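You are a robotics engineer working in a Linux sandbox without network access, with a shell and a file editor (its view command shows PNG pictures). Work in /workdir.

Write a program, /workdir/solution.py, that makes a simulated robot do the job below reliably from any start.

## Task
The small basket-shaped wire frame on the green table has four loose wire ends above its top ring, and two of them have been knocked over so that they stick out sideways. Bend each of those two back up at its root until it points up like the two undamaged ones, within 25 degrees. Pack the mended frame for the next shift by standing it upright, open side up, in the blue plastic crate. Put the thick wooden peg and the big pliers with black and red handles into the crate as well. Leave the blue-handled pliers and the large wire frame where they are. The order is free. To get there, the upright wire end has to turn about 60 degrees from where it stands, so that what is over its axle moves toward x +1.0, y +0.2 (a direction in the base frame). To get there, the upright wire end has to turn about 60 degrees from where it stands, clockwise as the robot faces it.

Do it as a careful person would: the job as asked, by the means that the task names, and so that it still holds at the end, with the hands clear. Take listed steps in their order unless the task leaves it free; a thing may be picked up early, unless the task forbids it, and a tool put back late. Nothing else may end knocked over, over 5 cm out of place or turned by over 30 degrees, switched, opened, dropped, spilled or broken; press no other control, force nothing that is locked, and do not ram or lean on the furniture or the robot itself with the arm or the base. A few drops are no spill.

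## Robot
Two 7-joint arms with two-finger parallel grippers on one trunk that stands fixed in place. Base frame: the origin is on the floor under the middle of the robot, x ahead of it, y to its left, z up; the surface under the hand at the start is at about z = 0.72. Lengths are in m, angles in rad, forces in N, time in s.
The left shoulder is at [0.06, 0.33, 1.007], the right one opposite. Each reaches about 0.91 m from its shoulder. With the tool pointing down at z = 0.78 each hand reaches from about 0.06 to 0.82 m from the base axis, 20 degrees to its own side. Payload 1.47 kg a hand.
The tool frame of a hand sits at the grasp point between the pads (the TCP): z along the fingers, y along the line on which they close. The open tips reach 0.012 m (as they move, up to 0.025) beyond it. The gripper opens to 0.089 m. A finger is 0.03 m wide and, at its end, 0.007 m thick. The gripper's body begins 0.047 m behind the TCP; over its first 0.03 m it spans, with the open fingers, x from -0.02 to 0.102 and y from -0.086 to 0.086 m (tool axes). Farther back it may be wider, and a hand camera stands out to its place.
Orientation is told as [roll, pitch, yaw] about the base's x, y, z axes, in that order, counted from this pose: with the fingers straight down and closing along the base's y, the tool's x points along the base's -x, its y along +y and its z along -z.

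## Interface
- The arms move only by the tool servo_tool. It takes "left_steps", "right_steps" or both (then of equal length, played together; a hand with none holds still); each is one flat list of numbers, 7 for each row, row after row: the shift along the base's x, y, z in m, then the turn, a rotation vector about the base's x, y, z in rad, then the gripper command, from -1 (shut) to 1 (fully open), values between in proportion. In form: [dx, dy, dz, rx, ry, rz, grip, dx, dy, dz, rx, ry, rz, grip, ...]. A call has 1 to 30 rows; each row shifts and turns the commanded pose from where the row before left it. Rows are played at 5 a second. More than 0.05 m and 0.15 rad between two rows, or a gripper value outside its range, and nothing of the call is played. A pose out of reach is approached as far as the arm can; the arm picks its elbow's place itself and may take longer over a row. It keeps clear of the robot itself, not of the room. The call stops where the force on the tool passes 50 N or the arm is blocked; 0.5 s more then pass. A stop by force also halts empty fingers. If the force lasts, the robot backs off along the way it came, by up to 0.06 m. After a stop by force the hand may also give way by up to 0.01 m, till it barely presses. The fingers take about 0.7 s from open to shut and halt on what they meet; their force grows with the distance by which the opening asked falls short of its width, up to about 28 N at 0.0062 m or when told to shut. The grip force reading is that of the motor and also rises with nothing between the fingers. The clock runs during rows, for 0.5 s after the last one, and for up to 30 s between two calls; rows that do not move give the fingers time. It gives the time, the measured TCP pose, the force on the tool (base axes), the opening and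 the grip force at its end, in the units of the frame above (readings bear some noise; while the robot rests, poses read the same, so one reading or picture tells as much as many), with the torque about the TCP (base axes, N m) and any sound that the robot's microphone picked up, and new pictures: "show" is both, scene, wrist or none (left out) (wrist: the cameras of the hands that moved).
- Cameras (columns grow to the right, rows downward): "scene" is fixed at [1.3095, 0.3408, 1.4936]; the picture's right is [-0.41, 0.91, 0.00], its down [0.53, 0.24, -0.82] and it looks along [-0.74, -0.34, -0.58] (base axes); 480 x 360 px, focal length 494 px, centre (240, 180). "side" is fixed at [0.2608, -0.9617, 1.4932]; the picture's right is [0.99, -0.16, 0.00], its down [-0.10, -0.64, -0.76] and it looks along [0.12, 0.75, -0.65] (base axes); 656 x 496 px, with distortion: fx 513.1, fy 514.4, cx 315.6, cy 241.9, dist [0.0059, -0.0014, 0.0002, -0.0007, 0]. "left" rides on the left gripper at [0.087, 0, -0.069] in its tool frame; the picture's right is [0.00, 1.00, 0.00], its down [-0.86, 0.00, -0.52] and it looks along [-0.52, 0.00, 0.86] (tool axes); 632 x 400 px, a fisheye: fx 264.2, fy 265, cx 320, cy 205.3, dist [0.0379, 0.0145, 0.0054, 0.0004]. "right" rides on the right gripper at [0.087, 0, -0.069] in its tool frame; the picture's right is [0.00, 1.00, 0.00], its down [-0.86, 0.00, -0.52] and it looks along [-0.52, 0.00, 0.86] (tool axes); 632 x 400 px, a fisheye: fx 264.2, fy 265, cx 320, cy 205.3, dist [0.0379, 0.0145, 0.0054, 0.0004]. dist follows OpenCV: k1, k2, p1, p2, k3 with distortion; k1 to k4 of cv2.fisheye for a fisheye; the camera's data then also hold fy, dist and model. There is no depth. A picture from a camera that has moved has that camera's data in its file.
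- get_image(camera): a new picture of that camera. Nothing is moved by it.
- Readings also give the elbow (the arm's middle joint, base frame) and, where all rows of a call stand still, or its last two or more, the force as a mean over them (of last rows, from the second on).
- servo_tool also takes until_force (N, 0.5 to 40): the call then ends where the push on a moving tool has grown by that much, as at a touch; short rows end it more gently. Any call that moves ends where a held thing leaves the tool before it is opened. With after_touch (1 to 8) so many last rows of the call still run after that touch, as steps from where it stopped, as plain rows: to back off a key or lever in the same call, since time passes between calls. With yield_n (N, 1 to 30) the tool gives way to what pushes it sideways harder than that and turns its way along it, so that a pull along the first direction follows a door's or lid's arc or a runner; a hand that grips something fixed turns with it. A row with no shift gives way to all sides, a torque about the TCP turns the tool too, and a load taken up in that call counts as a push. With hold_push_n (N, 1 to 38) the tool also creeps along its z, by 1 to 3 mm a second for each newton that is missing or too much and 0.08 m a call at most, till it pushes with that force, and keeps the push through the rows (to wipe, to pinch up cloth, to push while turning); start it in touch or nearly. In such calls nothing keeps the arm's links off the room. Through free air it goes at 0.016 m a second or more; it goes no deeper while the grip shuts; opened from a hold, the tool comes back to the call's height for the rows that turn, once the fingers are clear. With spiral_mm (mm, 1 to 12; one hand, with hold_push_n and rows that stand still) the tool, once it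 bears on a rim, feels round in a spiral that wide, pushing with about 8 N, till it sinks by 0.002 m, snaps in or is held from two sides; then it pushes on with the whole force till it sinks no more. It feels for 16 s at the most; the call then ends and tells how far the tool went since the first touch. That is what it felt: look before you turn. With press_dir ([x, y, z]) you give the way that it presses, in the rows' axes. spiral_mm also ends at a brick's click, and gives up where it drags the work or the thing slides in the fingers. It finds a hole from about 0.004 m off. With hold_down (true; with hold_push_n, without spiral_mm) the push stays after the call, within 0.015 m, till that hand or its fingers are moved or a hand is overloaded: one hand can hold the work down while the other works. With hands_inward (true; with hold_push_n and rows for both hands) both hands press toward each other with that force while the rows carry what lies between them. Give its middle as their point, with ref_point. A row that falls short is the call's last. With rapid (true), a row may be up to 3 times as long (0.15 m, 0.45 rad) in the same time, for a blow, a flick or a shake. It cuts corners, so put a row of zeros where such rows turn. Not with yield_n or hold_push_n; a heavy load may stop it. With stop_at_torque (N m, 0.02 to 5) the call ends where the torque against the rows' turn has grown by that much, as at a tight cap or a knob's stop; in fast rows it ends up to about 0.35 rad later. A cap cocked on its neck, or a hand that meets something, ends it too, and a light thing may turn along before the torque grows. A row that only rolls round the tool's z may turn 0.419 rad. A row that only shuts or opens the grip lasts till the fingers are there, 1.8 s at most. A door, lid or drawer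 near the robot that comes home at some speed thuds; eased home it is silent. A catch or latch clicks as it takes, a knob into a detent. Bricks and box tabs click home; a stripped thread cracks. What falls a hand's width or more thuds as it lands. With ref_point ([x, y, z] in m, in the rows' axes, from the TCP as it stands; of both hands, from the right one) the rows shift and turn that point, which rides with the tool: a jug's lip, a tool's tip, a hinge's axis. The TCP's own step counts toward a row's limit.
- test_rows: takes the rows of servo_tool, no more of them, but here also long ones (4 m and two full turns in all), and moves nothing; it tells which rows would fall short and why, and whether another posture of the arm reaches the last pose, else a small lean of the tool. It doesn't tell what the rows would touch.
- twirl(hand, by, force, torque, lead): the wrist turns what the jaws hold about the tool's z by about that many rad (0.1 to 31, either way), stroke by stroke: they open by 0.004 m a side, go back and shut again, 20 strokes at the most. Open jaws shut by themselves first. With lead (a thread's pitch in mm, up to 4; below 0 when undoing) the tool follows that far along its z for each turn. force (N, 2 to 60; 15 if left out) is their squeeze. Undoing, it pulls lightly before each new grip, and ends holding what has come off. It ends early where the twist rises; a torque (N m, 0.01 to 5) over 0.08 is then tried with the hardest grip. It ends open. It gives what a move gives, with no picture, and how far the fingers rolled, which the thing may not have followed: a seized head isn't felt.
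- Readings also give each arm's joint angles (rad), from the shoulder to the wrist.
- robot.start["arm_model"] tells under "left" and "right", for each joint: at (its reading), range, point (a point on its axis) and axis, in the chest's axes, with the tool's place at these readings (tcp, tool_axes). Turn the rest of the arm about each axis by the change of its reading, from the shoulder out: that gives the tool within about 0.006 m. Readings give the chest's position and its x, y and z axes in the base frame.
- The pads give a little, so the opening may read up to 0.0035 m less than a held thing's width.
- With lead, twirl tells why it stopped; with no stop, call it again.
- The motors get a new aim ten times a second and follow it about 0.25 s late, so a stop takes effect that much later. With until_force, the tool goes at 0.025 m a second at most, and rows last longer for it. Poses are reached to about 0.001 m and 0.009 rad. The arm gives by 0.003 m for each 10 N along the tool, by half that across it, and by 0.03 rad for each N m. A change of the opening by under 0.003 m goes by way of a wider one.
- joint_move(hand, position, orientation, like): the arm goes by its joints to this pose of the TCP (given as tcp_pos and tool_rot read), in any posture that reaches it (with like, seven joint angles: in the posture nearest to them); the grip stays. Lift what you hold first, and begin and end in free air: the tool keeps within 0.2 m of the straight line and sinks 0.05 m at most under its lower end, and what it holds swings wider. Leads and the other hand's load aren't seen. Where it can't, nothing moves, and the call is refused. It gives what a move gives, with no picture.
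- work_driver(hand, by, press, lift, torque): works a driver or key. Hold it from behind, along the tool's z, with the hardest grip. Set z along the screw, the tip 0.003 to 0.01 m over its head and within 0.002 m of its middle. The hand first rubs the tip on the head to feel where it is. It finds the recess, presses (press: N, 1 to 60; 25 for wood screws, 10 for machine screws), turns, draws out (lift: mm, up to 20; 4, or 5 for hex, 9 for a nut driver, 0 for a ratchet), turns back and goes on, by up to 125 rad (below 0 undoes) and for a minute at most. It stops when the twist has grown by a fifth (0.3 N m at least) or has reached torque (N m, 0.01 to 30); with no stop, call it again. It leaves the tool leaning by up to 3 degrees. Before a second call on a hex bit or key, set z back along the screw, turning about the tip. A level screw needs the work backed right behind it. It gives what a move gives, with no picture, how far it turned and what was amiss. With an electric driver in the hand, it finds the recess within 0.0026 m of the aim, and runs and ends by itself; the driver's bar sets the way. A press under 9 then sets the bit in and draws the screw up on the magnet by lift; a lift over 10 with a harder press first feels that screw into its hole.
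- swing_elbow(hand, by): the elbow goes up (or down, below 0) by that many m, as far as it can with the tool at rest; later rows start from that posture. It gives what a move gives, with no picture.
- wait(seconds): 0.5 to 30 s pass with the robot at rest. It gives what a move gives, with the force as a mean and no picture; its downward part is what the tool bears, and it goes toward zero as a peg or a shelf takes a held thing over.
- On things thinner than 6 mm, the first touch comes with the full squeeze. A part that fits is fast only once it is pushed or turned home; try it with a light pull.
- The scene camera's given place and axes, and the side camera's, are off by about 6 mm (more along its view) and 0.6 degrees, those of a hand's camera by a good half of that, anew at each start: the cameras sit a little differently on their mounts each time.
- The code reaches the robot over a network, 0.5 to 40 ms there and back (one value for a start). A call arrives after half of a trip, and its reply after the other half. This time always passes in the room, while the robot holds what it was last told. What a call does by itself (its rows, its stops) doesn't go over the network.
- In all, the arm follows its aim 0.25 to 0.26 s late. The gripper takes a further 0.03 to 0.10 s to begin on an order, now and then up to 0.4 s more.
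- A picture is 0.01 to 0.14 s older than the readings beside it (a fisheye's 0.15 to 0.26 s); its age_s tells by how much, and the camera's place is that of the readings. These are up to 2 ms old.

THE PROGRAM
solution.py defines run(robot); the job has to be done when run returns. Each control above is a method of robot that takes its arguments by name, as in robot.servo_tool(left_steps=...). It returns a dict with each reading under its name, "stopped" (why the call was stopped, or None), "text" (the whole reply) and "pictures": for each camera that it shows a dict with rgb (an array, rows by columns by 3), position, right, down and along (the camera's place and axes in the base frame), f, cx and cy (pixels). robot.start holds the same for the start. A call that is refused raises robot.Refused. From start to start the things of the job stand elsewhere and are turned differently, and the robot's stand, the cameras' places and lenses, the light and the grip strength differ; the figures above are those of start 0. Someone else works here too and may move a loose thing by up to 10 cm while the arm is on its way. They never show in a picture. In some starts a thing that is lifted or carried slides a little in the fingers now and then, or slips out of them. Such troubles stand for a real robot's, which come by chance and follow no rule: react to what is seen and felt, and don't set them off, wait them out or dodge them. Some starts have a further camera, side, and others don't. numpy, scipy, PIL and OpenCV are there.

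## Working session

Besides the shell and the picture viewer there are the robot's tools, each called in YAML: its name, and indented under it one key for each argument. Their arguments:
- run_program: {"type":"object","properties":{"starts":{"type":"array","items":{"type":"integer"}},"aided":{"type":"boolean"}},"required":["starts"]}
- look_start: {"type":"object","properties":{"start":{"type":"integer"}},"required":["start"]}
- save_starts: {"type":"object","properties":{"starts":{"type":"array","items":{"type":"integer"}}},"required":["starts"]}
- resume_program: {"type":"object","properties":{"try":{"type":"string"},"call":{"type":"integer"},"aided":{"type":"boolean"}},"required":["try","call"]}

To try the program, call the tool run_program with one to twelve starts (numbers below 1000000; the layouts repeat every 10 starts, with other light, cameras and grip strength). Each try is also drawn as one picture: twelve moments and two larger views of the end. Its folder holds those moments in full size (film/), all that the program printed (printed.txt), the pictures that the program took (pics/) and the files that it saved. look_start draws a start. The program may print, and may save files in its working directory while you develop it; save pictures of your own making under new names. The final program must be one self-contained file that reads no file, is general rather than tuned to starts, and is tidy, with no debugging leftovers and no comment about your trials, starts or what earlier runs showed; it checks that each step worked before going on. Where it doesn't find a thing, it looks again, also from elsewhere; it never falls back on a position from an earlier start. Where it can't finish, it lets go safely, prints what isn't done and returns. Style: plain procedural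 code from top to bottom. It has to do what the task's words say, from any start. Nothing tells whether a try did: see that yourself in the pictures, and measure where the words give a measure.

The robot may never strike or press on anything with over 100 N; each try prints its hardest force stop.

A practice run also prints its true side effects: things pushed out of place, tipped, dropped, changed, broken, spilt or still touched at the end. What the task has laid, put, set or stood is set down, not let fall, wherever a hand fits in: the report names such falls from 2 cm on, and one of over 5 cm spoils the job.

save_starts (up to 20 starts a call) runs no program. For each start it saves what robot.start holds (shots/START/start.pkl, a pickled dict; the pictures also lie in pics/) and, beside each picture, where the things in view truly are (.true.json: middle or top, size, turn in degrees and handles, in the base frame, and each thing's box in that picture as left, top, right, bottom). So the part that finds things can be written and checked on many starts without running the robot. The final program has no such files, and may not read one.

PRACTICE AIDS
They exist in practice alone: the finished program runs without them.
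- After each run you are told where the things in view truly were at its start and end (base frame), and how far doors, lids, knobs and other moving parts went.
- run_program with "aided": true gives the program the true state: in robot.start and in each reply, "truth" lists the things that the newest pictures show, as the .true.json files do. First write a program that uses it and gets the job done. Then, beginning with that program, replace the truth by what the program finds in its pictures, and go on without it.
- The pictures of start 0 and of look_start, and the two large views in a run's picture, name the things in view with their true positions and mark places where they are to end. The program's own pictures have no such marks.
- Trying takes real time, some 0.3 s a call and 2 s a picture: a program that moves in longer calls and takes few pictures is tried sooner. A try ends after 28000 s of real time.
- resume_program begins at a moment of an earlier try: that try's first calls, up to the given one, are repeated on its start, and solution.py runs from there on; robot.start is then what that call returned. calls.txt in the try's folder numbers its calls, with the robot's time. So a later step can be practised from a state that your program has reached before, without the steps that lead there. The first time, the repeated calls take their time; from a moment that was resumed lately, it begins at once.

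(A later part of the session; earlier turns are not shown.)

View /workdir/v/m.png

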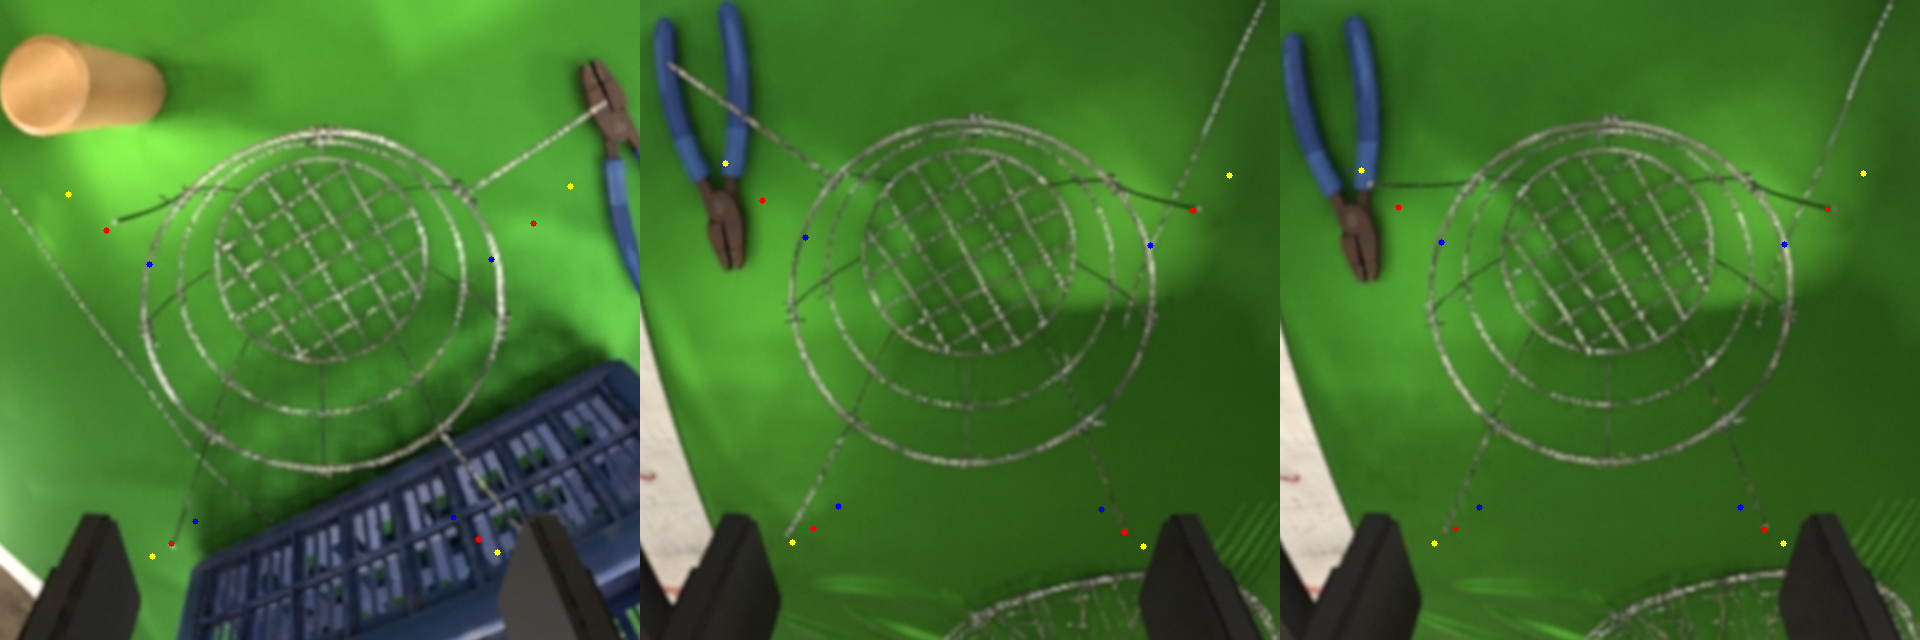

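```bash
cd /workdir && ls && cat build.sh && cat p1_head.py && cat p2_see.py
```

```text
build.sh
cam.py
dev.py
lg.sh
lib0.py
mont.py
p1_head.py
p2_see.py
p3_move.py
p4_job.py
p5_dev.py
pics
runs
shots
solution.py
sp.py
start0
sum.py
t1.py
t10.py
t11.py
t12.py
t2.py
t3.py
t4.py
t5.py
t6.py
t7.py
t8.py
t9.py
v
x1.py
#!/bin/bash
# build.sh dev  -> with logging wrapper; build.sh -> final
cd /workdir
if [ "$1" = dev ]; then cat p1_head.py p2_see.py p3_move.py p4_job.py p5_dev.py > solution.py; else cat p1_head.py p2_see.py p3_move.py p4_job.py > solution.py; fi
python3 -c "import solution" && wc -l solution.py
"""Mend the small wire frame and pack it into the crate with the peg and the big pliers."""
import cv2
import numpy as np
from scipy import ndimage, optimize
from scipy.spatial.transform import Rotation

# Sizes of the things (m, rad).
TABLE = 0.72
RINGS = ((0.0853, 0.0993), (0.0794, 0.0496), (0.0668, 0.0006))  # radius and height, top ring first
RING_R, RING_H = RINGS[0]
END_LENGTH, UPRIGHT = 0.082, np.radians(3.5)  # a wire end, and the outward lean of an undamaged one
PEG_R, PEG_H = 0.02, 0.12
CRATE_HALF = np.array([0.2, 0.15])
CRATE_H, CRATE_WALL, CRATE_FLOOR = 0.172, 0.019, 0.013
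BIG_R, BIG_H = 0.19, 0.30

# The robot.
SIDE = {"left": 1, "right": -1}
SHOULDER = np.array([0.06, 0.33, 1.007])
OPEN = 0.089
UP = np.array([0.0, 0.0, 1.0])
DOWN_POSE = np.diag([-1.0, 1.0, -1.0])

# For each thing, the opening on the way to it, and the least and greatest opening with it held.
APPROACH = {"frame": 0.04, "peg": 0.075, "pliers": 0.08}
WIDTH = {"frame": (0.001, 0.012), "peg": (0.033, 0.046), "pliers": (0.04, 0.07)}

# What is known while the job runs.
NOW = {}    # the latest readings
ASKED = {}  # for each hand, the opening last asked for
SEEN = {}   # the things that stand or lie somewhere, by name
HELD = {}   # for each hand that holds a thing: its name, how it stood, and the pose that gripped it
BARE = {}   # a grid over the table, and where on it bare cloth has been seen


class Failed(Exception):
    """A step could not be done."""


def heading(angle):
    angle = np.asarray(angle, float)
    return np.stack([np.cos(angle), np.sin(angle), np.zeros_like(angle)], -1)


def wrap(angle):
    return (angle + np.pi) % (2 * np.pi) - np.pi


def turned(vector):
    return Rotation.from_rotvec(vector).as_matrix()


def circle(count):
    return np.linspace(0, 2 * np.pi, count, endpoint=False)


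def apart(a, b):
    """Level distance between two places."""
    return np.hypot(a[0] - b[0], a[1] - b[1])


# ---------------------------------------------------------------- cameras

def project(pic, points):
    """Pixel places of points in the base frame."""
    d = np.asarray(points, float) - pic["position"]
    x, y, z = d @ pic["right"], d @ pic["down"], d @ pic["along"]
    if pic.get("model") == "fisheye":
        k, r = pic["dist"], np.hypot(x, y) + 1e-9
        t = np.minimum(np.arctan2(r, z), 1.6)
        s = t * np.polyval([k[3], k[2], k[1], k[0], 1], t * t) / r
    else:
        s = 1 / np.maximum(z, 1e-3)
    return np.stack([pic["cx"] + pic["f"] * x * s, pic["cy"] + pic.get("fy", pic["f"]) * y * s], -1)


def rays(pic, pixels):
    """Unit directions of pixels in the base frame."""
    x = (pixels[..., 0] - pic["cx"]) / pic["f"]
    y = (pixels[..., 1] - pic["cy"]) / pic.get("fy", pic["f"])
    z = np.ones_like(x)
    if pic.get("model") == "fisheye":
        k, r = pic["dist"], np.hypot(x, y) + 1e-9
        t = r
        for _ in range(8):
            t = r / np.polyval([k[3], k[2], k[1], k[0], 1], t * t)
        x, y, z = x / r * np.sin(t), y / r * np.sin(t), np.cos(t)
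    d = x[..., None] * pic["right"] + y[..., None] * pic["down"] + z[..., None] * pic["along"]
    return d / np.linalg.norm(d, axis=-1, keepdims=True)


def sample(image, pixels):
    """Image values at pixel places, zero outside the picture."""
    flat = pixels.reshape(-1, 2).astype(np.float32)
    grid = np.pad(flat, ((0, -len(flat) % 512), (0, 0))).reshape(-1, 512, 2)
    values = cv2.remap(image, grid, None, cv2.INTER_LINEAR)
    return values.reshape((-1,) + image.shape[2:])[:len(flat)].reshape(pixels.shape[:-1] + image.shape[2:])


def plane(centre, half, step, z):
    """A level grid of points around a centre; rows run along x."""
    half = np.broadcast_to(half, 2)
    xs, ys = (centre[i] + step * np.arange(-round(half[i] / step), round(half[i] / step) + 1) for i in (0, 1))
    return np.stack(np.broadcast_arrays(xs[:, None], ys[None, :], z), -1)


def ramp(value, low, high):
    return np.clip((value - low) / (high - low), 0, 1).astype(np.float32)


def hand_boxes(opening):
    """Boxes (lower corner, upper corner) that hold the hand, in its tool frame."""
    half, knuckle = opening / 2, 0.058 + 0.03 * np.sqrt(opening / 0.089)
    tip = 0.025 - 0.013 * (opening / 0.089) ** 2
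    return np.array([
        [[-0.016, half, -0.022], [0.016, half + 0.012, tip]],
        [[-0.016, -half - 0.012, -0.022], [0.016, -half, tip]],
        [[-0.016, half, -0.047], [0.016, half + 0.028, -0.018]],
        [[-0.016, -half - 0.028, -0.047], [0.016, -half, -0.018]],
        [[-0.016, -knuckle, -0.085], [0.016, knuckle, -0.047]],
        [[-0.036, -0.053, -0.16], [0.036, 0.053, -0.047]],
        [[-0.06, -0.02, -0.118], [-0.036, 0.02, -0.076]],
        [[0.07, -0.015, -0.1], [0.106, 0.015, -0.06]],
        [[0.036, -0.007, -0.125], [0.075, 0.007, -0.088]],
        [[-0.05, -0.055, -0.3], [0.05, 0.055, -0.16]]])


def prepare(pic, place, axes, opening):
    """Add colour layers and a wire filter to the picture of a hand that has this place, axes and opening."""
    pic = dict(pic)
    rgb = cv2.GaussianBlur(pic["rgb"].astype(np.float32), (0, 0), 0.6)
    r, g, b = np.moveaxis(rgb + 4, -1, 0)
    valid = (cv2.GaussianBlur(rgb.max(2), (0, 0), 1.5) > 8).astype(np.uint8)
    grid = np.stack(np.meshgrid(*[np.linspace(0, 1, 4)] * 3), -1).reshape(-1, 3)
    for low, high in hand_boxes(opening)[:4]:
        finger = project(pic, place + (low + grid * (high - low)) @ axes.T)
        cv2.fillConvexPoly(valid, cv2.convexHull(finger.astype(np.int32)), 0)
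    valid[int(0.86 * len(valid)):] = 0
    valid = cv2.erode(valid, np.ones((9, 9), np.uint8))
    pic["valid"] = valid = valid.astype(np.float32)
    pic["green"] = ramp(g / np.maximum(r, b), 1.1, 1.45) * valid
    pic["blue"] = ramp(b / r, 1.3, 1.5) * ramp(b / g, 1.08, 1.22) * valid
    pic["red"] = ramp(r / np.maximum(g, b), 1.6, 2.0) * valid
    pic["wood"] = ramp(r / g, 0.98, 1.1) * ramp(r / g, 1.7, 1.55) * ramp(g / b, 1.12, 1.22) * ramp(r, 40, 55) * valid
    pic["dark"] = ramp(g / np.maximum(r, b), 1.45, 1.1) * ramp(g, 150, 110) * (1 - pic["blue"]) * valid
    high, low = rgb.max(2), rgb.min(2)
    colour = 0.5 * np.log(high - low + 10) + (high - low) / (high + 12)
    for layer, image in (("grey wire", colour), ("dark wire", 1.5 * np.log(high + 10))):
        pic[layer] = np.stack([ndimage.gaussian_filter(image, 1.3, order) * valid * 1.3 ** 2
                               for order in ((0, 2), (1, 1), (2, 0))], -1)
    xx, xy, yy = np.moveaxis(pic["grey wire"], -1, 0)
    pic["ridge"] = np.maximum((xx + yy) / 2 + np.hypot((xx - yy) / 2, xy), 0)
    return pic


def wire_along(pic, points, directions, layer="grey wire"):
    """How much the picture shows a thin wire through these points in these directions (-0.3 to 1)."""
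    at = project(pic, points)
    t = project(pic, points + 0.001 * directions) - at
    t /= np.linalg.norm(t, axis=-1, keepdims=True) + 1e-9
    xx, xy, yy = np.moveaxis(sample(pic[layer], at), -1, 0)
    across = t[..., 1] ** 2 * xx - 2 * t[..., 0] * t[..., 1] * xy + t[..., 0] ** 2 * yy
    lengthwise = xx + yy - across
    return np.maximum(np.tanh((across - 0.7 * np.abs(lengthwise)) / 0.05), -0.3)


def climb(score, start, steps):
    """Local maximum of score near start, and its value."""
    start, steps = np.asarray(start, float), np.asarray(steps, float)
    simplex = np.vstack([np.zeros(len(start)), np.eye(len(start))])
    best = optimize.minimize(lambda v: -score(start + v * steps), simplex[0], method="Nelder-Mead",
                             options={"initial_simplex": simplex, "xatol": 0.05, "fatol": 1.0, "maxfev": 200})
    return start + best.x * steps, -best.fun


# ---------------------------------------------------------------- the small frame

def ring_score(pic, feet, count):
    """Mean wire response along the rings, as far as they are in view, for frames that stand at these feet."""
    a = circle(count)
    points = np.asarray(feet)[..., None, None, :] + np.array([r * heading(a) + h * UP for r, h in RINGS])
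    shown = sample(pic["valid"], project(pic, points)).mean((-1, -2))
    return wire_along(pic, points, heading(a + np.pi / 2)).mean((-1, -2)) / np.maximum(shown, 0.6)


def fit_rings(pic, feet):
    """The small frame, standing upright close to one of these feet."""
    fits = []
    for foot in feet:
        view = foot + 0.05 * UP - pic["position"]
        tries = (foot + plane((0, 0), 0.006, 0.002, 0)[:, :, None]
                 + np.linspace(-0.012, 0.012, 7)[:, None] * view / np.linalg.norm(view)).reshape(-1, 3)
        scores = ring_score(pic, tries, 48)
        fits.append((scores.max(), *tries[scores.argmax()]))
    foot, score = climb(lambda f: ring_score(pic, f, 96), max(fits)[1:], [0.0015] * 3)
    return {"at": np.array([foot[0], foot[1], feet[0][2]]), "foot": foot, "score": score}


def find_rings(pic, centre, half, floor):
    """The small frame standing upright at this floor height, found by its three rings."""
    step = 0.0025
    grid = plane(centre, np.add(half, 0.09), step, floor)
    ridge = np.tanh(pic["ridge"] / 0.05)
    radius = np.linalg.norm(plane((0, 0), 0.1, step, 0), axis=-1)
    total = 0
    for r, h in RINGS:
        band, wide = (np.exp(-0.5 * ((radius - r) / s) ** 2) for s in (0.002, 0.007))
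        kernel = band / band.sum() - wide / wide.sum()
        total = total + cv2.filter2D(sample(ridge, project(pic, grid + h * UP)), -1, kernel)
    total[np.any(np.abs(grid[..., :2] - centre[:2]) > half, -1)] = -1
    peaks = np.argwhere(total == ndimage.maximum_filter(total, 7))
    return fit_rings(pic, grid[tuple(peaks[np.argsort(-total[tuple(peaks.T)])[:6]].T)])


def end_direction(azimuth, lean):
    lean = np.asarray(lean, float)[..., None]
    return heading(azimuth) * np.sin(lean) + UP * np.cos(lean)


def rib_points(azimuths):
    heights = np.linspace(0.006, RING_H - 0.004, 20)
    radii = np.interp(heights, [h for _, h in RINGS[::-1]], [r for r, _ in RINGS[::-1]])
    return heading(azimuths)[:, None] * radii[:, None] + heights[:, None] * UP


def end_scores(pic, foot, azimuths, leans, rib):
    """Evidence for a wire end at each azimuth and lean; what rings, ribs or fingers cover counts little."""
    unclear = (1 - pic["valid"]).astype(np.float32)
    wires = [r * heading(np.linspace(0, 2 * np.pi, 49)) + h * UP for r, h in RINGS] + list(rib_points(rib + circle(8)))
    cv2.polylines(unclear, [np.round(project(pic, foot + w)).astype(np.int32) for w in wires], False, 1, 3)
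    directions = end_direction(azimuths[:, None], leans[None, :])[:, :, None]
    points = (foot + RING_R * heading(azimuths)[:, None, None] + RING_H * UP
              + directions * np.linspace(0.008, 0.07, 24)[:, None])
    clear = sample(1 - unclear, project(pic, points))
    wire = np.maximum(*(wire_along(pic, points, directions, layer) for layer in ("grey wire", "dark wire")))
    return (clear * wire + 0.2 * (1 - clear)).mean(-1)


def find_ends(views):
    """Azimuth of a wire end, the outward leans of all four in turn, and how sure the least sure of them is.

    views are pairs of a picture and the frame's foot in it.
    """
    azimuths, leans = circle(360), np.radians(np.arange(-36, 101, 2))
    ribs = rib_points(azimuths)
    rib_score = sum(wire_along(pic, foot + ribs, np.gradient(ribs, axis=1) / 0.004).mean(-1) for pic, foot in views)
    rib = azimuths[rib_score.reshape(8, -1).mean(0).argmax()]
    around = (rib + circle(8)[:, None] + np.radians([-1, 0, 1])).ravel()
    score = np.mean([end_scores(pic, foot, around, leans, rib).reshape(8, 3, -1).max(1) for pic, foot in views], 0)
    first = int(score[1::2].max(1).sum() > score[::2].max(1).sum())
    found, sure = [], []
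    for row in score[first::2]:
        rival = np.abs(leans - leans[row.argmax()]) > 0.25 + 0.3 * abs(leans[row.argmax()])
        found.append(np.average(leans[~rival], weights=np.exp(row[~rival] / 0.03)))
        sure.append(row.max() - row[rival].max())
    return rib + first * np.pi / 4, np.array(found), min(sure)


# ---------------------------------------------------------------- the other things

def pliers_shape():
    """Points (towards the head, across) of the pliers' red parts, dark parts and surroundings."""
    u, v = plane((0, 0), (0.124, 0.048), 0.002, 0)[..., :2].reshape(-1, 2).T
    middle = np.interp(u, [-0.096, -0.07, -0.04, -0.01, 0.012, 0.028], [0.02, 0.0245, 0.0245, 0.021, 0.016, 0.0115])
    handle = np.hypot(np.abs(v) - middle, u - np.clip(u, -0.096, 0.028)) - 0.008
    head = np.maximum(np.abs(v) - np.interp(u, [0.08, 0.105], [0.015, 0.005]), np.abs(u - 0.068) - 0.037)
    outside = np.minimum(handle, head)
    collar = np.abs(u - 0.012) < 0.019
    inlay = (np.abs(u + 0.064) < 0.026) & (np.abs(v) > 0.022)
    points = np.stack([u, v], -1)
    return (points[(handle < 0) & collar], points[(outside < 0) & ~collar & ~inlay],
            points[(outside > 0) & (outside < 0.008)])


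def laid(points, place, yaw):
    """Flat points (along, across) laid out at a place and turned by yaw."""
    points = np.asarray(points, float)
    return place + points[..., :1] * heading(yaw) + points[..., 1:2] * heading(yaw + np.pi / 2)


def find_pliers(pic, centre, half, floor):
    """The red and black pliers lying at this floor height; the yaw points to their head."""
    step, z = 0.004, floor + 0.011
    layers, shape = (pic["red"], pic["dark"], np.maximum(pic["green"], pic["blue"])), pliers_shape()
    grid = plane(centre, np.add(half, 0.13), step, z)
    pixels = project(pic, grid)
    flat = [sample(layer, pixels) for layer in layers]
    edges = step * np.arange(-33.5, 34)
    fits = []
    for yaw in circle(60):
        total = 1
        for image, points in zip(flat, shape):
            kernel = np.histogram2d(*laid(points, 0, yaw)[:, :2].T, bins=edges)[0] / len(points)
            total = total * cv2.filter2D(image, -1, kernel, borderType=cv2.BORDER_CONSTANT)
        total[np.any(np.abs(grid[..., :2] - centre[:2]) > half, -1)] = 0
        fits.append((total.max(), *grid.reshape(-1, 3)[total.argmax(), :2], yaw))

    def score(v):
        return np.prod([sample(layer, project(pic, laid(points, (v[0], v[1], z), v[2]))).mean()
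                        for layer, points in zip(layers, shape)]) ** (1 / 3)

    (x, y, yaw), best = climb(score, max(fits)[1:], [0.003, 0.003, 0.04])
    return {"at": np.array([x, y, floor]), "yaw": yaw, "score": best}


def peg_points(at, yaw=None):
    """The rims of a peg that stands at a place, or lies there along yaw."""
    rim = PEG_R * heading(circle(20))
    if yaw is None:
        return np.vstack([at + rim, at + rim + PEG_H * UP])
    rim = at + (PEG_R + rim[:, :1]) * UP + rim[:, 1:2] * heading(yaw + np.pi / 2)
    return np.vstack([rim + side * PEG_H / 2 * heading(yaw) for side in (-1, 1)])


def on_level(pic, pixels, z):
    """Where the rays of pixels meet a level plane."""
    d = rays(pic, np.asarray(pixels, float))
    return pic["position"] + d * ((z - pic["position"][2]) / np.minimum(d[..., 2:], -0.05))


def find_peg(pic, centre, half, floor):
    """The peg, standing or lying at this floor height, found by its outline."""
    mask = cv2.morphologyEx((pic["wood"] > 0.5).astype(np.uint8), cv2.MORPH_CLOSE, np.ones((5, 5), np.uint8))
    count, labels, stats, middles = cv2.connectedComponentsWithStats(
        cv2.morphologyEx(mask, cv2.MORPH_OPEN, np.ones((5, 5), np.uint8)))
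    ground, best = np.maximum(pic["green"], pic["blue"]), {"score": 0}
    for i in range(1, count):
        guess = on_level(pic, middles[i], floor + 0.04)
        if stats[i, cv2.CC_STAT_AREA] < 100 or np.any(np.abs(guess[:2] - centre[:2]) > np.add(half, 0.04)):
            continue
        blob = (labels == i).astype(np.uint8)
        band = (cv2.dilate(blob, np.ones((13, 13))) > cv2.dilate(blob, np.ones((5, 5)))) & (pic["valid"] > 0)
        if ground[band].sum() < 0.25 * band.sum():
            continue
        hull = cv2.convexHull(cv2.findNonZero(blob)).astype(np.float32)
        area = cv2.contourArea(hull)

        def overlap(v):
            model = project(pic, peg_points(np.array([v[0], v[1], floor]), *v[2:]))
            model = cv2.convexHull(model.astype(np.float32))
            shared = cv2.intersectConvexConvex(model, hull)[0]
            return shared / (area + cv2.contourArea(model) - shared)

        middle = cv2.minAreaRect(hull)[0]
        standing = on_level(pic, middle, floor + PEG_H / 2)[:2]
        lying = max(((*on_level(pic, middle, floor + PEG_R)[:2], yaw) for yaw in circle(24)[:12]), key=overlap)
        for start in (standing, lying):
            fit, score = climb(overlap, start, [0.005, 0.005, 0.15][:len(start)])
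            if score > best["score"]:
                best = {"at": np.array([fit[0], fit[1], floor]), "yaw": fit[2] if len(fit) > 2 else 0.0,
                        "standing": len(fit) == 2, "score": score}
    return best


def find_crate(pic, near=None):
    """The crate, from its outline; near is where it was seen before, if only that is to be checked."""
    mask = cv2.morphologyEx((pic["blue"] > 0.5).astype(np.uint8), cv2.MORPH_CLOSE, np.ones((5, 5), np.uint8))
    contours = cv2.findContours(mask, cv2.RETR_EXTERNAL, cv2.CHAIN_APPROX_NONE)[0]
    if not contours:
        return {"score": 0}
    filled = cv2.fillConvexPoly(np.zeros_like(mask), cv2.convexHull(max(contours, key=cv2.contourArea)), 1)
    pixels = np.argwhere(pic["valid"][::3, ::3] > 0)[:, ::-1] * 3
    inside, d = filled[pixels[:, 1], pixels[:, 0]] > 0, rays(pic, pixels.astype(float))
    if inside.sum() < 300:
        return {"score": 0}
    size = np.array([*CRATE_HALF, CRATE_H / 2])

    def overlap(v):
        axes = turned(v[2] * UP)
        eye, way = (pic["position"] - (v[0], v[1], TABLE + CRATE_H / 2)) @ axes, d @ axes + 1e-9
        first, second = (-size - eye) / way, (size - eye) / way
        hit = ramp(np.maximum(first, second).min(1) - np.minimum(first, second).max(1), -0.004, 0.004)
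        shared = hit[inside].sum()
        return shared / (hit.sum() + inside.sum() - shared)

    if near:
        return dict(near, score=overlap([*near["at"][:2], near["yaw"]]))
    x, y, _ = on_level(pic, pixels[inside].mean(0), TABLE + 0.13)
    fit = max((climb(overlap, (x, y, yaw), [0.03, 0.03, 0.2]) for yaw in (0, np.pi / 2)), key=lambda f: f[1])[0]
    fit, score = climb(overlap, fit, [0.004, 0.004, 0.02])
    return {"at": np.array([fit[0], fit[1], TABLE]), "yaw": wrap(2 * fit[2]) / 2, "score": score}


def find_big_frame(pic):
    """The large frame, taken as a ball full of wires."""
    density = cv2.GaussianBlur(ramp(pic["ridge"], 0.03, 0.1) * (1 - pic["blue"]), (0, 0), 5)
    pixels = np.argwhere(pic["valid"][::6, ::6] > 0)[:, ::-1] * 6
    wires, d = np.minimum(density[pixels[:, 1], pixels[:, 0]], 0.3) - 0.15, rays(pic, pixels.astype(float))

    def filled(v):
        way = np.array([v[0], v[1], TABLE + BIG_H / 2]) - pic["position"]
        miss = np.sqrt(np.maximum(way @ way - np.maximum(d @ way, 0) ** 2, 0))
        inside, band = ramp(miss, 0.205, 0.185), ramp(miss, 0.26, 0.24)
        return (wires @ inside / (inside.sum() + 50) - wires @ (band - inside) / ((band - inside).sum() + 50)) / 0.3

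    start = max(plane((0.65, -0.4), (0.25, 0.4), 0.04, 0).reshape(-1, 3)[:, :2], key=filled)
    (x, y), score = climb(filled, start, [0.02, 0.02])
    return {"at": np.array([x, y, TABLE]), "score": score}
```

```bash
cd /workdir && cat p3_move.py
```

```text
# ---------------------------------------------------------------- room around the things

def pliers_rods(pliers):
    """Both handles and the head, as rods (one end, other end, radius)."""
    ends = laid([[-0.096, 0.024], [0.02, 0.017], [-0.096, -0.024], [0.02, -0.017], [0.02, 0], [0.095, 0]],
                pliers["at"] + 0.009 * UP, pliers["yaw"])
    return [(a, b, 0.011) for a, b in ends.reshape(3, 2, 3)]


def end_rods(frame):
    azimuths = frame["yaw"] + circle(4)
    roots = frame["at"] + RING_R * heading(azimuths) + RING_H * UP
    return [(a, b, 0.002) for a, b in zip(roots, roots + END_LENGTH * end_direction(azimuths, frame["leans"]))]


def outline(name, thing):
    """Points all over the outside of a thing."""
    if name == "peg":
        rims = peg_points(thing["at"], None if thing["standing"] else thing["yaw"]).reshape(2, -1, 3)
        return np.linspace(*rims, 5).reshape(-1, 3)
    if name == "pliers":
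        offsets = laid([[0.01, 0], [-0.01, 0], [0, 0.01], [0, -0.01]], -0.009 * UP, thing["yaw"])
        return np.vstack([np.linspace(a, b, 5) + offset for a, b, _ in pliers_rods(thing) for offset in offsets])
    return np.vstack([thing["at"] + r * heading(circle(24)) + h * UP for r, h in RINGS]
                     + [np.linspace(a, b, 5) for a, b, _ in end_rods(thing)])


def crate_place(point):
    """A place along and across the crate, from its middle."""
    return ((point - SEEN["crate"]["at"]) @ turned(SEEN["crate"]["yaw"] * UP))[..., :2]


def in_crate(point):
    return "crate" in SEEN and bool(np.all(np.abs(crate_place(point)) < CRATE_HALF - CRATE_WALL / 2))


def gap(points, skip=()):
    """Distance of each point from the nearest thing seen, below zero inside it.

    skip names things to leave out, or parts of the small frame: its "basket", or a wire end by its number.
    """
    columns, rods = [], []
    for name, thing in SEEN.items():
        if name in skip:
            continue
        d = points - thing["at"]
        radius, height = np.hypot(d[..., 0], d[..., 1]), d[..., 2]
        if name == "crate":
            wall = np.abs(crate_place(points)) - CRATE_HALF + CRATE_WALL / 2
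            wall = np.linalg.norm(np.maximum(wall, 0), axis=-1) - np.minimum(wall.max(-1), 0)
            columns.append((wall - CRATE_WALL / 2, height - CRATE_H))
        elif name == "big frame":
            columns.append((radius - BIG_R, height - BIG_H))
        elif name == "frame":
            rods += [rod for i, rod in enumerate(end_rods(thing)) if i not in skip]
            if "basket" not in skip:
                columns.append((radius - RING_R - 0.002, height - RING_H - 0.002))
        elif name == "pliers":
            rods += pliers_rods(thing)
        elif thing["standing"]:
            columns.append((radius - PEG_R, height - PEG_H))
        else:
            rods.append((*laid([[-0.05, 0], [0.05, 0]], thing["at"] + PEG_R * UP, thing["yaw"]), PEG_R))
    least = np.ones(points.shape[:-1])
    for beside, above in columns:
        outside = np.hypot(np.maximum(beside, 0), np.maximum(above, 0))
        least = np.minimum(least, outside + np.minimum(np.maximum(beside, above), 0))
    for a, b, radius in rods:
        part = np.clip((points - a) @ (b - a) / ((b - a) @ (b - a)), 0, 1)
        least = np.minimum(least, np.linalg.norm(points - a - part[..., None] * (b - a), axis=-1) - radius)
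    return least


def hand_points(opening, first=0):
    """Points on the outside of the hand's boxes, from the given box on, in the tool frame."""
    points = []
    for low, high in hand_boxes(opening)[first:]:
        counts = np.minimum(np.ceil((high - low) / 0.015).astype(int) + 1, 7)
        grid = np.stack(np.meshgrid(*map(np.linspace, low, high, counts)), -1).reshape(-1, 3)
        points.append(grid[np.any((grid == low) | (grid == high), -1)])
    return np.vstack(points)


def load_points(hand):
    """Points of the thing that a hand holds, in its tool frame."""
    if hand not in HELD:
        return np.zeros((0, 3))
    name, thing, pose = HELD[hand]
    return (outline(name, thing) - pose[:3]) @ axes_of(pose)


def clearance(poses, points, skip=()):
    """Least gap between the things seen and points of the tool frame, over some poses."""
    poses = np.atleast_2d(poses)
    return gap(poses[:, None, :3] + points @ np.swapaxes(axes_of(poses), 1, 2), skip).min()


# ---------------------------------------------------------------- poses
# A pose is [x, y, z, yaw, tilt about x, tilt about y]. The yaw is not wrapped: the wrist has end stops.

def make_pose(at, yaw, lean=0.0, toward=0.0):
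    """The hand points down, but for its back, which leans toward an azimuth."""
    return np.array([*at, yaw, *(lean * heading(toward + np.pi / 2))[:2]])


def axes_of(pose):
    tilt = np.concatenate([pose[..., 4:], np.zeros_like(pose[..., :1])], -1)
    return turned(tilt) @ turned(pose[..., 3:4] * UP) @ DOWN_POSE


def shifted(pose, by):
    return pose + np.array([*by, 0, 0, 0])


def backed(pose, by):
    """The pose drawn back along its fingers."""
    return shifted(pose, -by * axes_of(pose)[:, 2])


def pose_now(hand):
    axes = Rotation.from_euler("xyz", NOW[hand + "_tool_rot"]).as_matrix() @ DOWN_POSE
    tilt = np.cross(UP, -axes[:, 2])
    tilt *= np.arctan2(np.linalg.norm(tilt), -axes[2, 2]) / (np.linalg.norm(tilt) + 1e-12)
    x, y, _ = -turned(-tilt) @ axes[:, 0]
    place = np.array(NOW[hand + "_tcp_pos"])
    arm = place - 0.247 * axes[:, 2] - SHOULDER * (1, SIDE[hand], 1)
    rough = np.arctan2(arm[1], arm[0]) + SIDE[hand] * (NOW[hand + "_joint angles"][-1] + np.pi)
    return np.array([*place, rough + wrap(np.arctan2(y, x) - rough), *tilt[:2]])


def for_hand(hand, poses):
    """The poses with their yaw between this wrist's end stops, and the least reach that they leave to spare."""
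    poses, side = np.array(poses), SIDE[hand]
    along = axes_of(poses)[..., 2]
    arm = poses[:, :3] - 0.247 * along - SHOULDER * (1, side, 1)
    out = arm - np.sum(arm * along, 1, keepdims=True) * along
    stretch = np.linalg.norm(arm - 0.076 * out / np.linalg.norm(out, axis=1, keepdims=True), axis=1)
    twist = side * (poses[:, 3] - np.arctan2(arm[:, 1], arm[:, 0]))
    whole_turns = twist[-1] - twist[-1] % (2 * np.pi)
    poses[:, 3] -= side * whole_turns
    twist_left = np.pi - 0.12 - np.abs(twist - whole_turns - np.pi)
    return poses, min((0.649 - stretch).min(), (stretch - 0.15).min(), 0.12 * twist_left.min())


def rows_along(start, poses, opening, step, turn=0.125):
    rows = []
    for goal in poses:
        count = int(max(np.linalg.norm((goal - start)[:3]) / step, np.linalg.norm((goal - start)[3:]) / turn)) + 1
        way = np.linspace(start, goal, count + 1)
        axes = axes_of(way)
        turns = Rotation.from_matrix(axes[1:] @ np.swapaxes(axes[:-1], 1, 2)).as_rotvec()
        rows += np.column_stack([np.diff(way[:, :3], axis=0), turns, [2 * opening / OPEN - 1] * count]).tolist()
        start = goal
    return rows


def ranked(hand, options, points, skip=(), wanted=0.025):
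    """The options (poses, cost, label) that a hand can reach, best first, with their clearance."""
    plans, yaw = [], pose_now(hand)[3]
    for poses, cost, label in options:
        poses, spare = for_hand(hand, poses)
        if spare > 0.004:
            room = clearance(poses, points, skip)
            merit = min(room, wanted) + 0.3 * min(spare, 0.035) - cost - 0.0004 * abs(poses[0, 3] - yaw)
            plans.append({"hand": hand, "poses": poses, "room": room, "merit": merit, "label": label})
    return sorted(plans, key=lambda plan: -plan["merit"])


def first_reachable(robot, plans):
    """The first of the plans that the robot's own check passes."""
    for plan in plans[:15]:
        hand, poses = plan["hand"], plan["poses"]
        rows = rows_along(pose_now(hand), poses, ASKED[hand], 0.3, 0.8)
        if not any("fall short" in key for key in robot.test_rows(**{hand + "_steps": sum(rows, [])})):
            return plan
    raise Failed("no way for a hand to get there")


# ---------------------------------------------------------------- moving

def holds(hand, name):
    low, high = WIDTH[name]
    return low < NOW[hand + "_grip_width"] < high


def play(robot, hand, rows, **options):
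    """Play rows, and tell why they were stopped, if they were."""
    for i in range(0, len(rows), 30):
        NOW.update(robot.servo_tool(**{hand + "_steps": sum(rows[i:i + 30], [])}, **options))
        if hand in HELD and ("left the tool" in str(NOW["stopped"]) or not holds(hand, HELD[hand][0])):
            name, thing, _ = HELD.pop(hand)
            x, y, _ = NOW[hand + "_tcp_pos"]
            SEEN[name] = dict(thing, at=np.array([x, y, TABLE]))
            raise Failed(f"the {name} slipped out of the fingers")
        if NOW["stopped"]:
            return NOW["stopped"]
    return None


def glide(robot, hand, poses, step=0.045, **options):
    """Move through poses in straight lines; tell why the move was stopped, if it was."""
    step, turn = (min(step, 0.03), 0.1) if hand in HELD else (step, 0.125)
    return play(robot, hand, rows_along(pose_now(hand), poses, ASKED[hand], step, turn), **options)


def move(robot, hand, goal, step=0.045, exact=True, **options):
    """Move in a straight line, and make sure of getting there."""
    for _ in range(3):
        stopped = glide(robot, hand, [goal], step, **options)
        if stopped:
            raise Failed(f"the {hand} hand was stopped: {stopped}")
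        miss = np.abs(pose_now(hand) - goal)
        if not exact or (miss[:3].max() < 0.004 and miss[3:].max() < 0.04):
            return
    raise Failed(f"the {hand} hand fell short")


def travel(robot, hand, goal, exact=True):
    """Go to a pose by the lowest way that clears everything."""
    start = pose_now(hand)
    points = np.vstack([hand_points(ASKED[hand]), load_points(hand)])
    if hand in HELD and HELD[hand][0] == "pliers":   # they may come to hang from the fingers
        points = np.vstack([points, np.outer(np.linspace(-0.08, 0.08, 9), (1, 0, 0)) + (0, 0, 0.09)])
    wanted = min(0.035, clearance([start, goal], points) - 0.004)

    def free(a, b):
        count = int(np.linalg.norm((b - a)[:3]) / 0.02 + np.linalg.norm((b - a)[3:]) / 0.15) + 2
        return clearance(np.linspace(a, b, count), points) > wanted

    if not free(start, goal):
        for z in np.arange(max(start[2], goal[2]), 1.2, 0.02):
            way = [shifted(pose, (z - pose[2]) * UP) for pose in (start, goal)]
            if free(*way):
                break
        for pose in way:
            if np.abs(pose - pose_now(hand)).max() > 0.005:
                move(robot, hand, pose, exact=False)
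    move(robot, hand, goal, exact=exact)


def set_fingers(robot, hand, opening):
    ASKED[hand] = opening
    play(robot, hand, [[0.0] * 6 + [2 * opening / OPEN - 1]])
    return NOW[hand + "_grip_width"]


def park(robot, hand):
    side = SIDE[hand]
    goal = make_pose((0.3, side * 0.56, 1.12), side * 1.4)
    if apart(pose_now(hand), goal) > 0.03:
        travel(robot, hand, goal, exact=False)


def unwind(robot, hand):
    """Bring an empty arm whose shoulder joints have wound up, or whose elbow hangs low, back to a plain posture."""
    joints, pose = NOW[hand + "_joint angles"], pose_now(hand)
    if hand in HELD or (max(abs(joints[0]), abs(joints[2])) < 1.9 and NOW[hand + "_elbow"][2] > 1.12):
        return
    shoulder = SHOULDER * (1, SIDE[hand], 1)
    azimuth = np.arctan2(pose[1] - shoulder[1], pose[0] - shoulder[0])
    at = shoulder + min(apart(pose, shoulder), 0.55) * heading(azimuth) + 0.13 * UP
    twist = np.clip(SIDE[hand] * (pose[3] - azimuth), 0.5, 5.7)
    travel(robot, hand, make_pose(at, azimuth + SIDE[hand] * twist), exact=False)
    like = [-SIDE[hand] * azimuth, 0.0, 0.0, 1.7, 0.0, 1.6, twist - np.pi]
    NOW.update(robot.joint_move(hand=hand, position=NOW[hand + "_tcp_pos"], orientation=NOW[hand + "_tool_rot"],
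                                like=[float(angle) for angle in like]))
```

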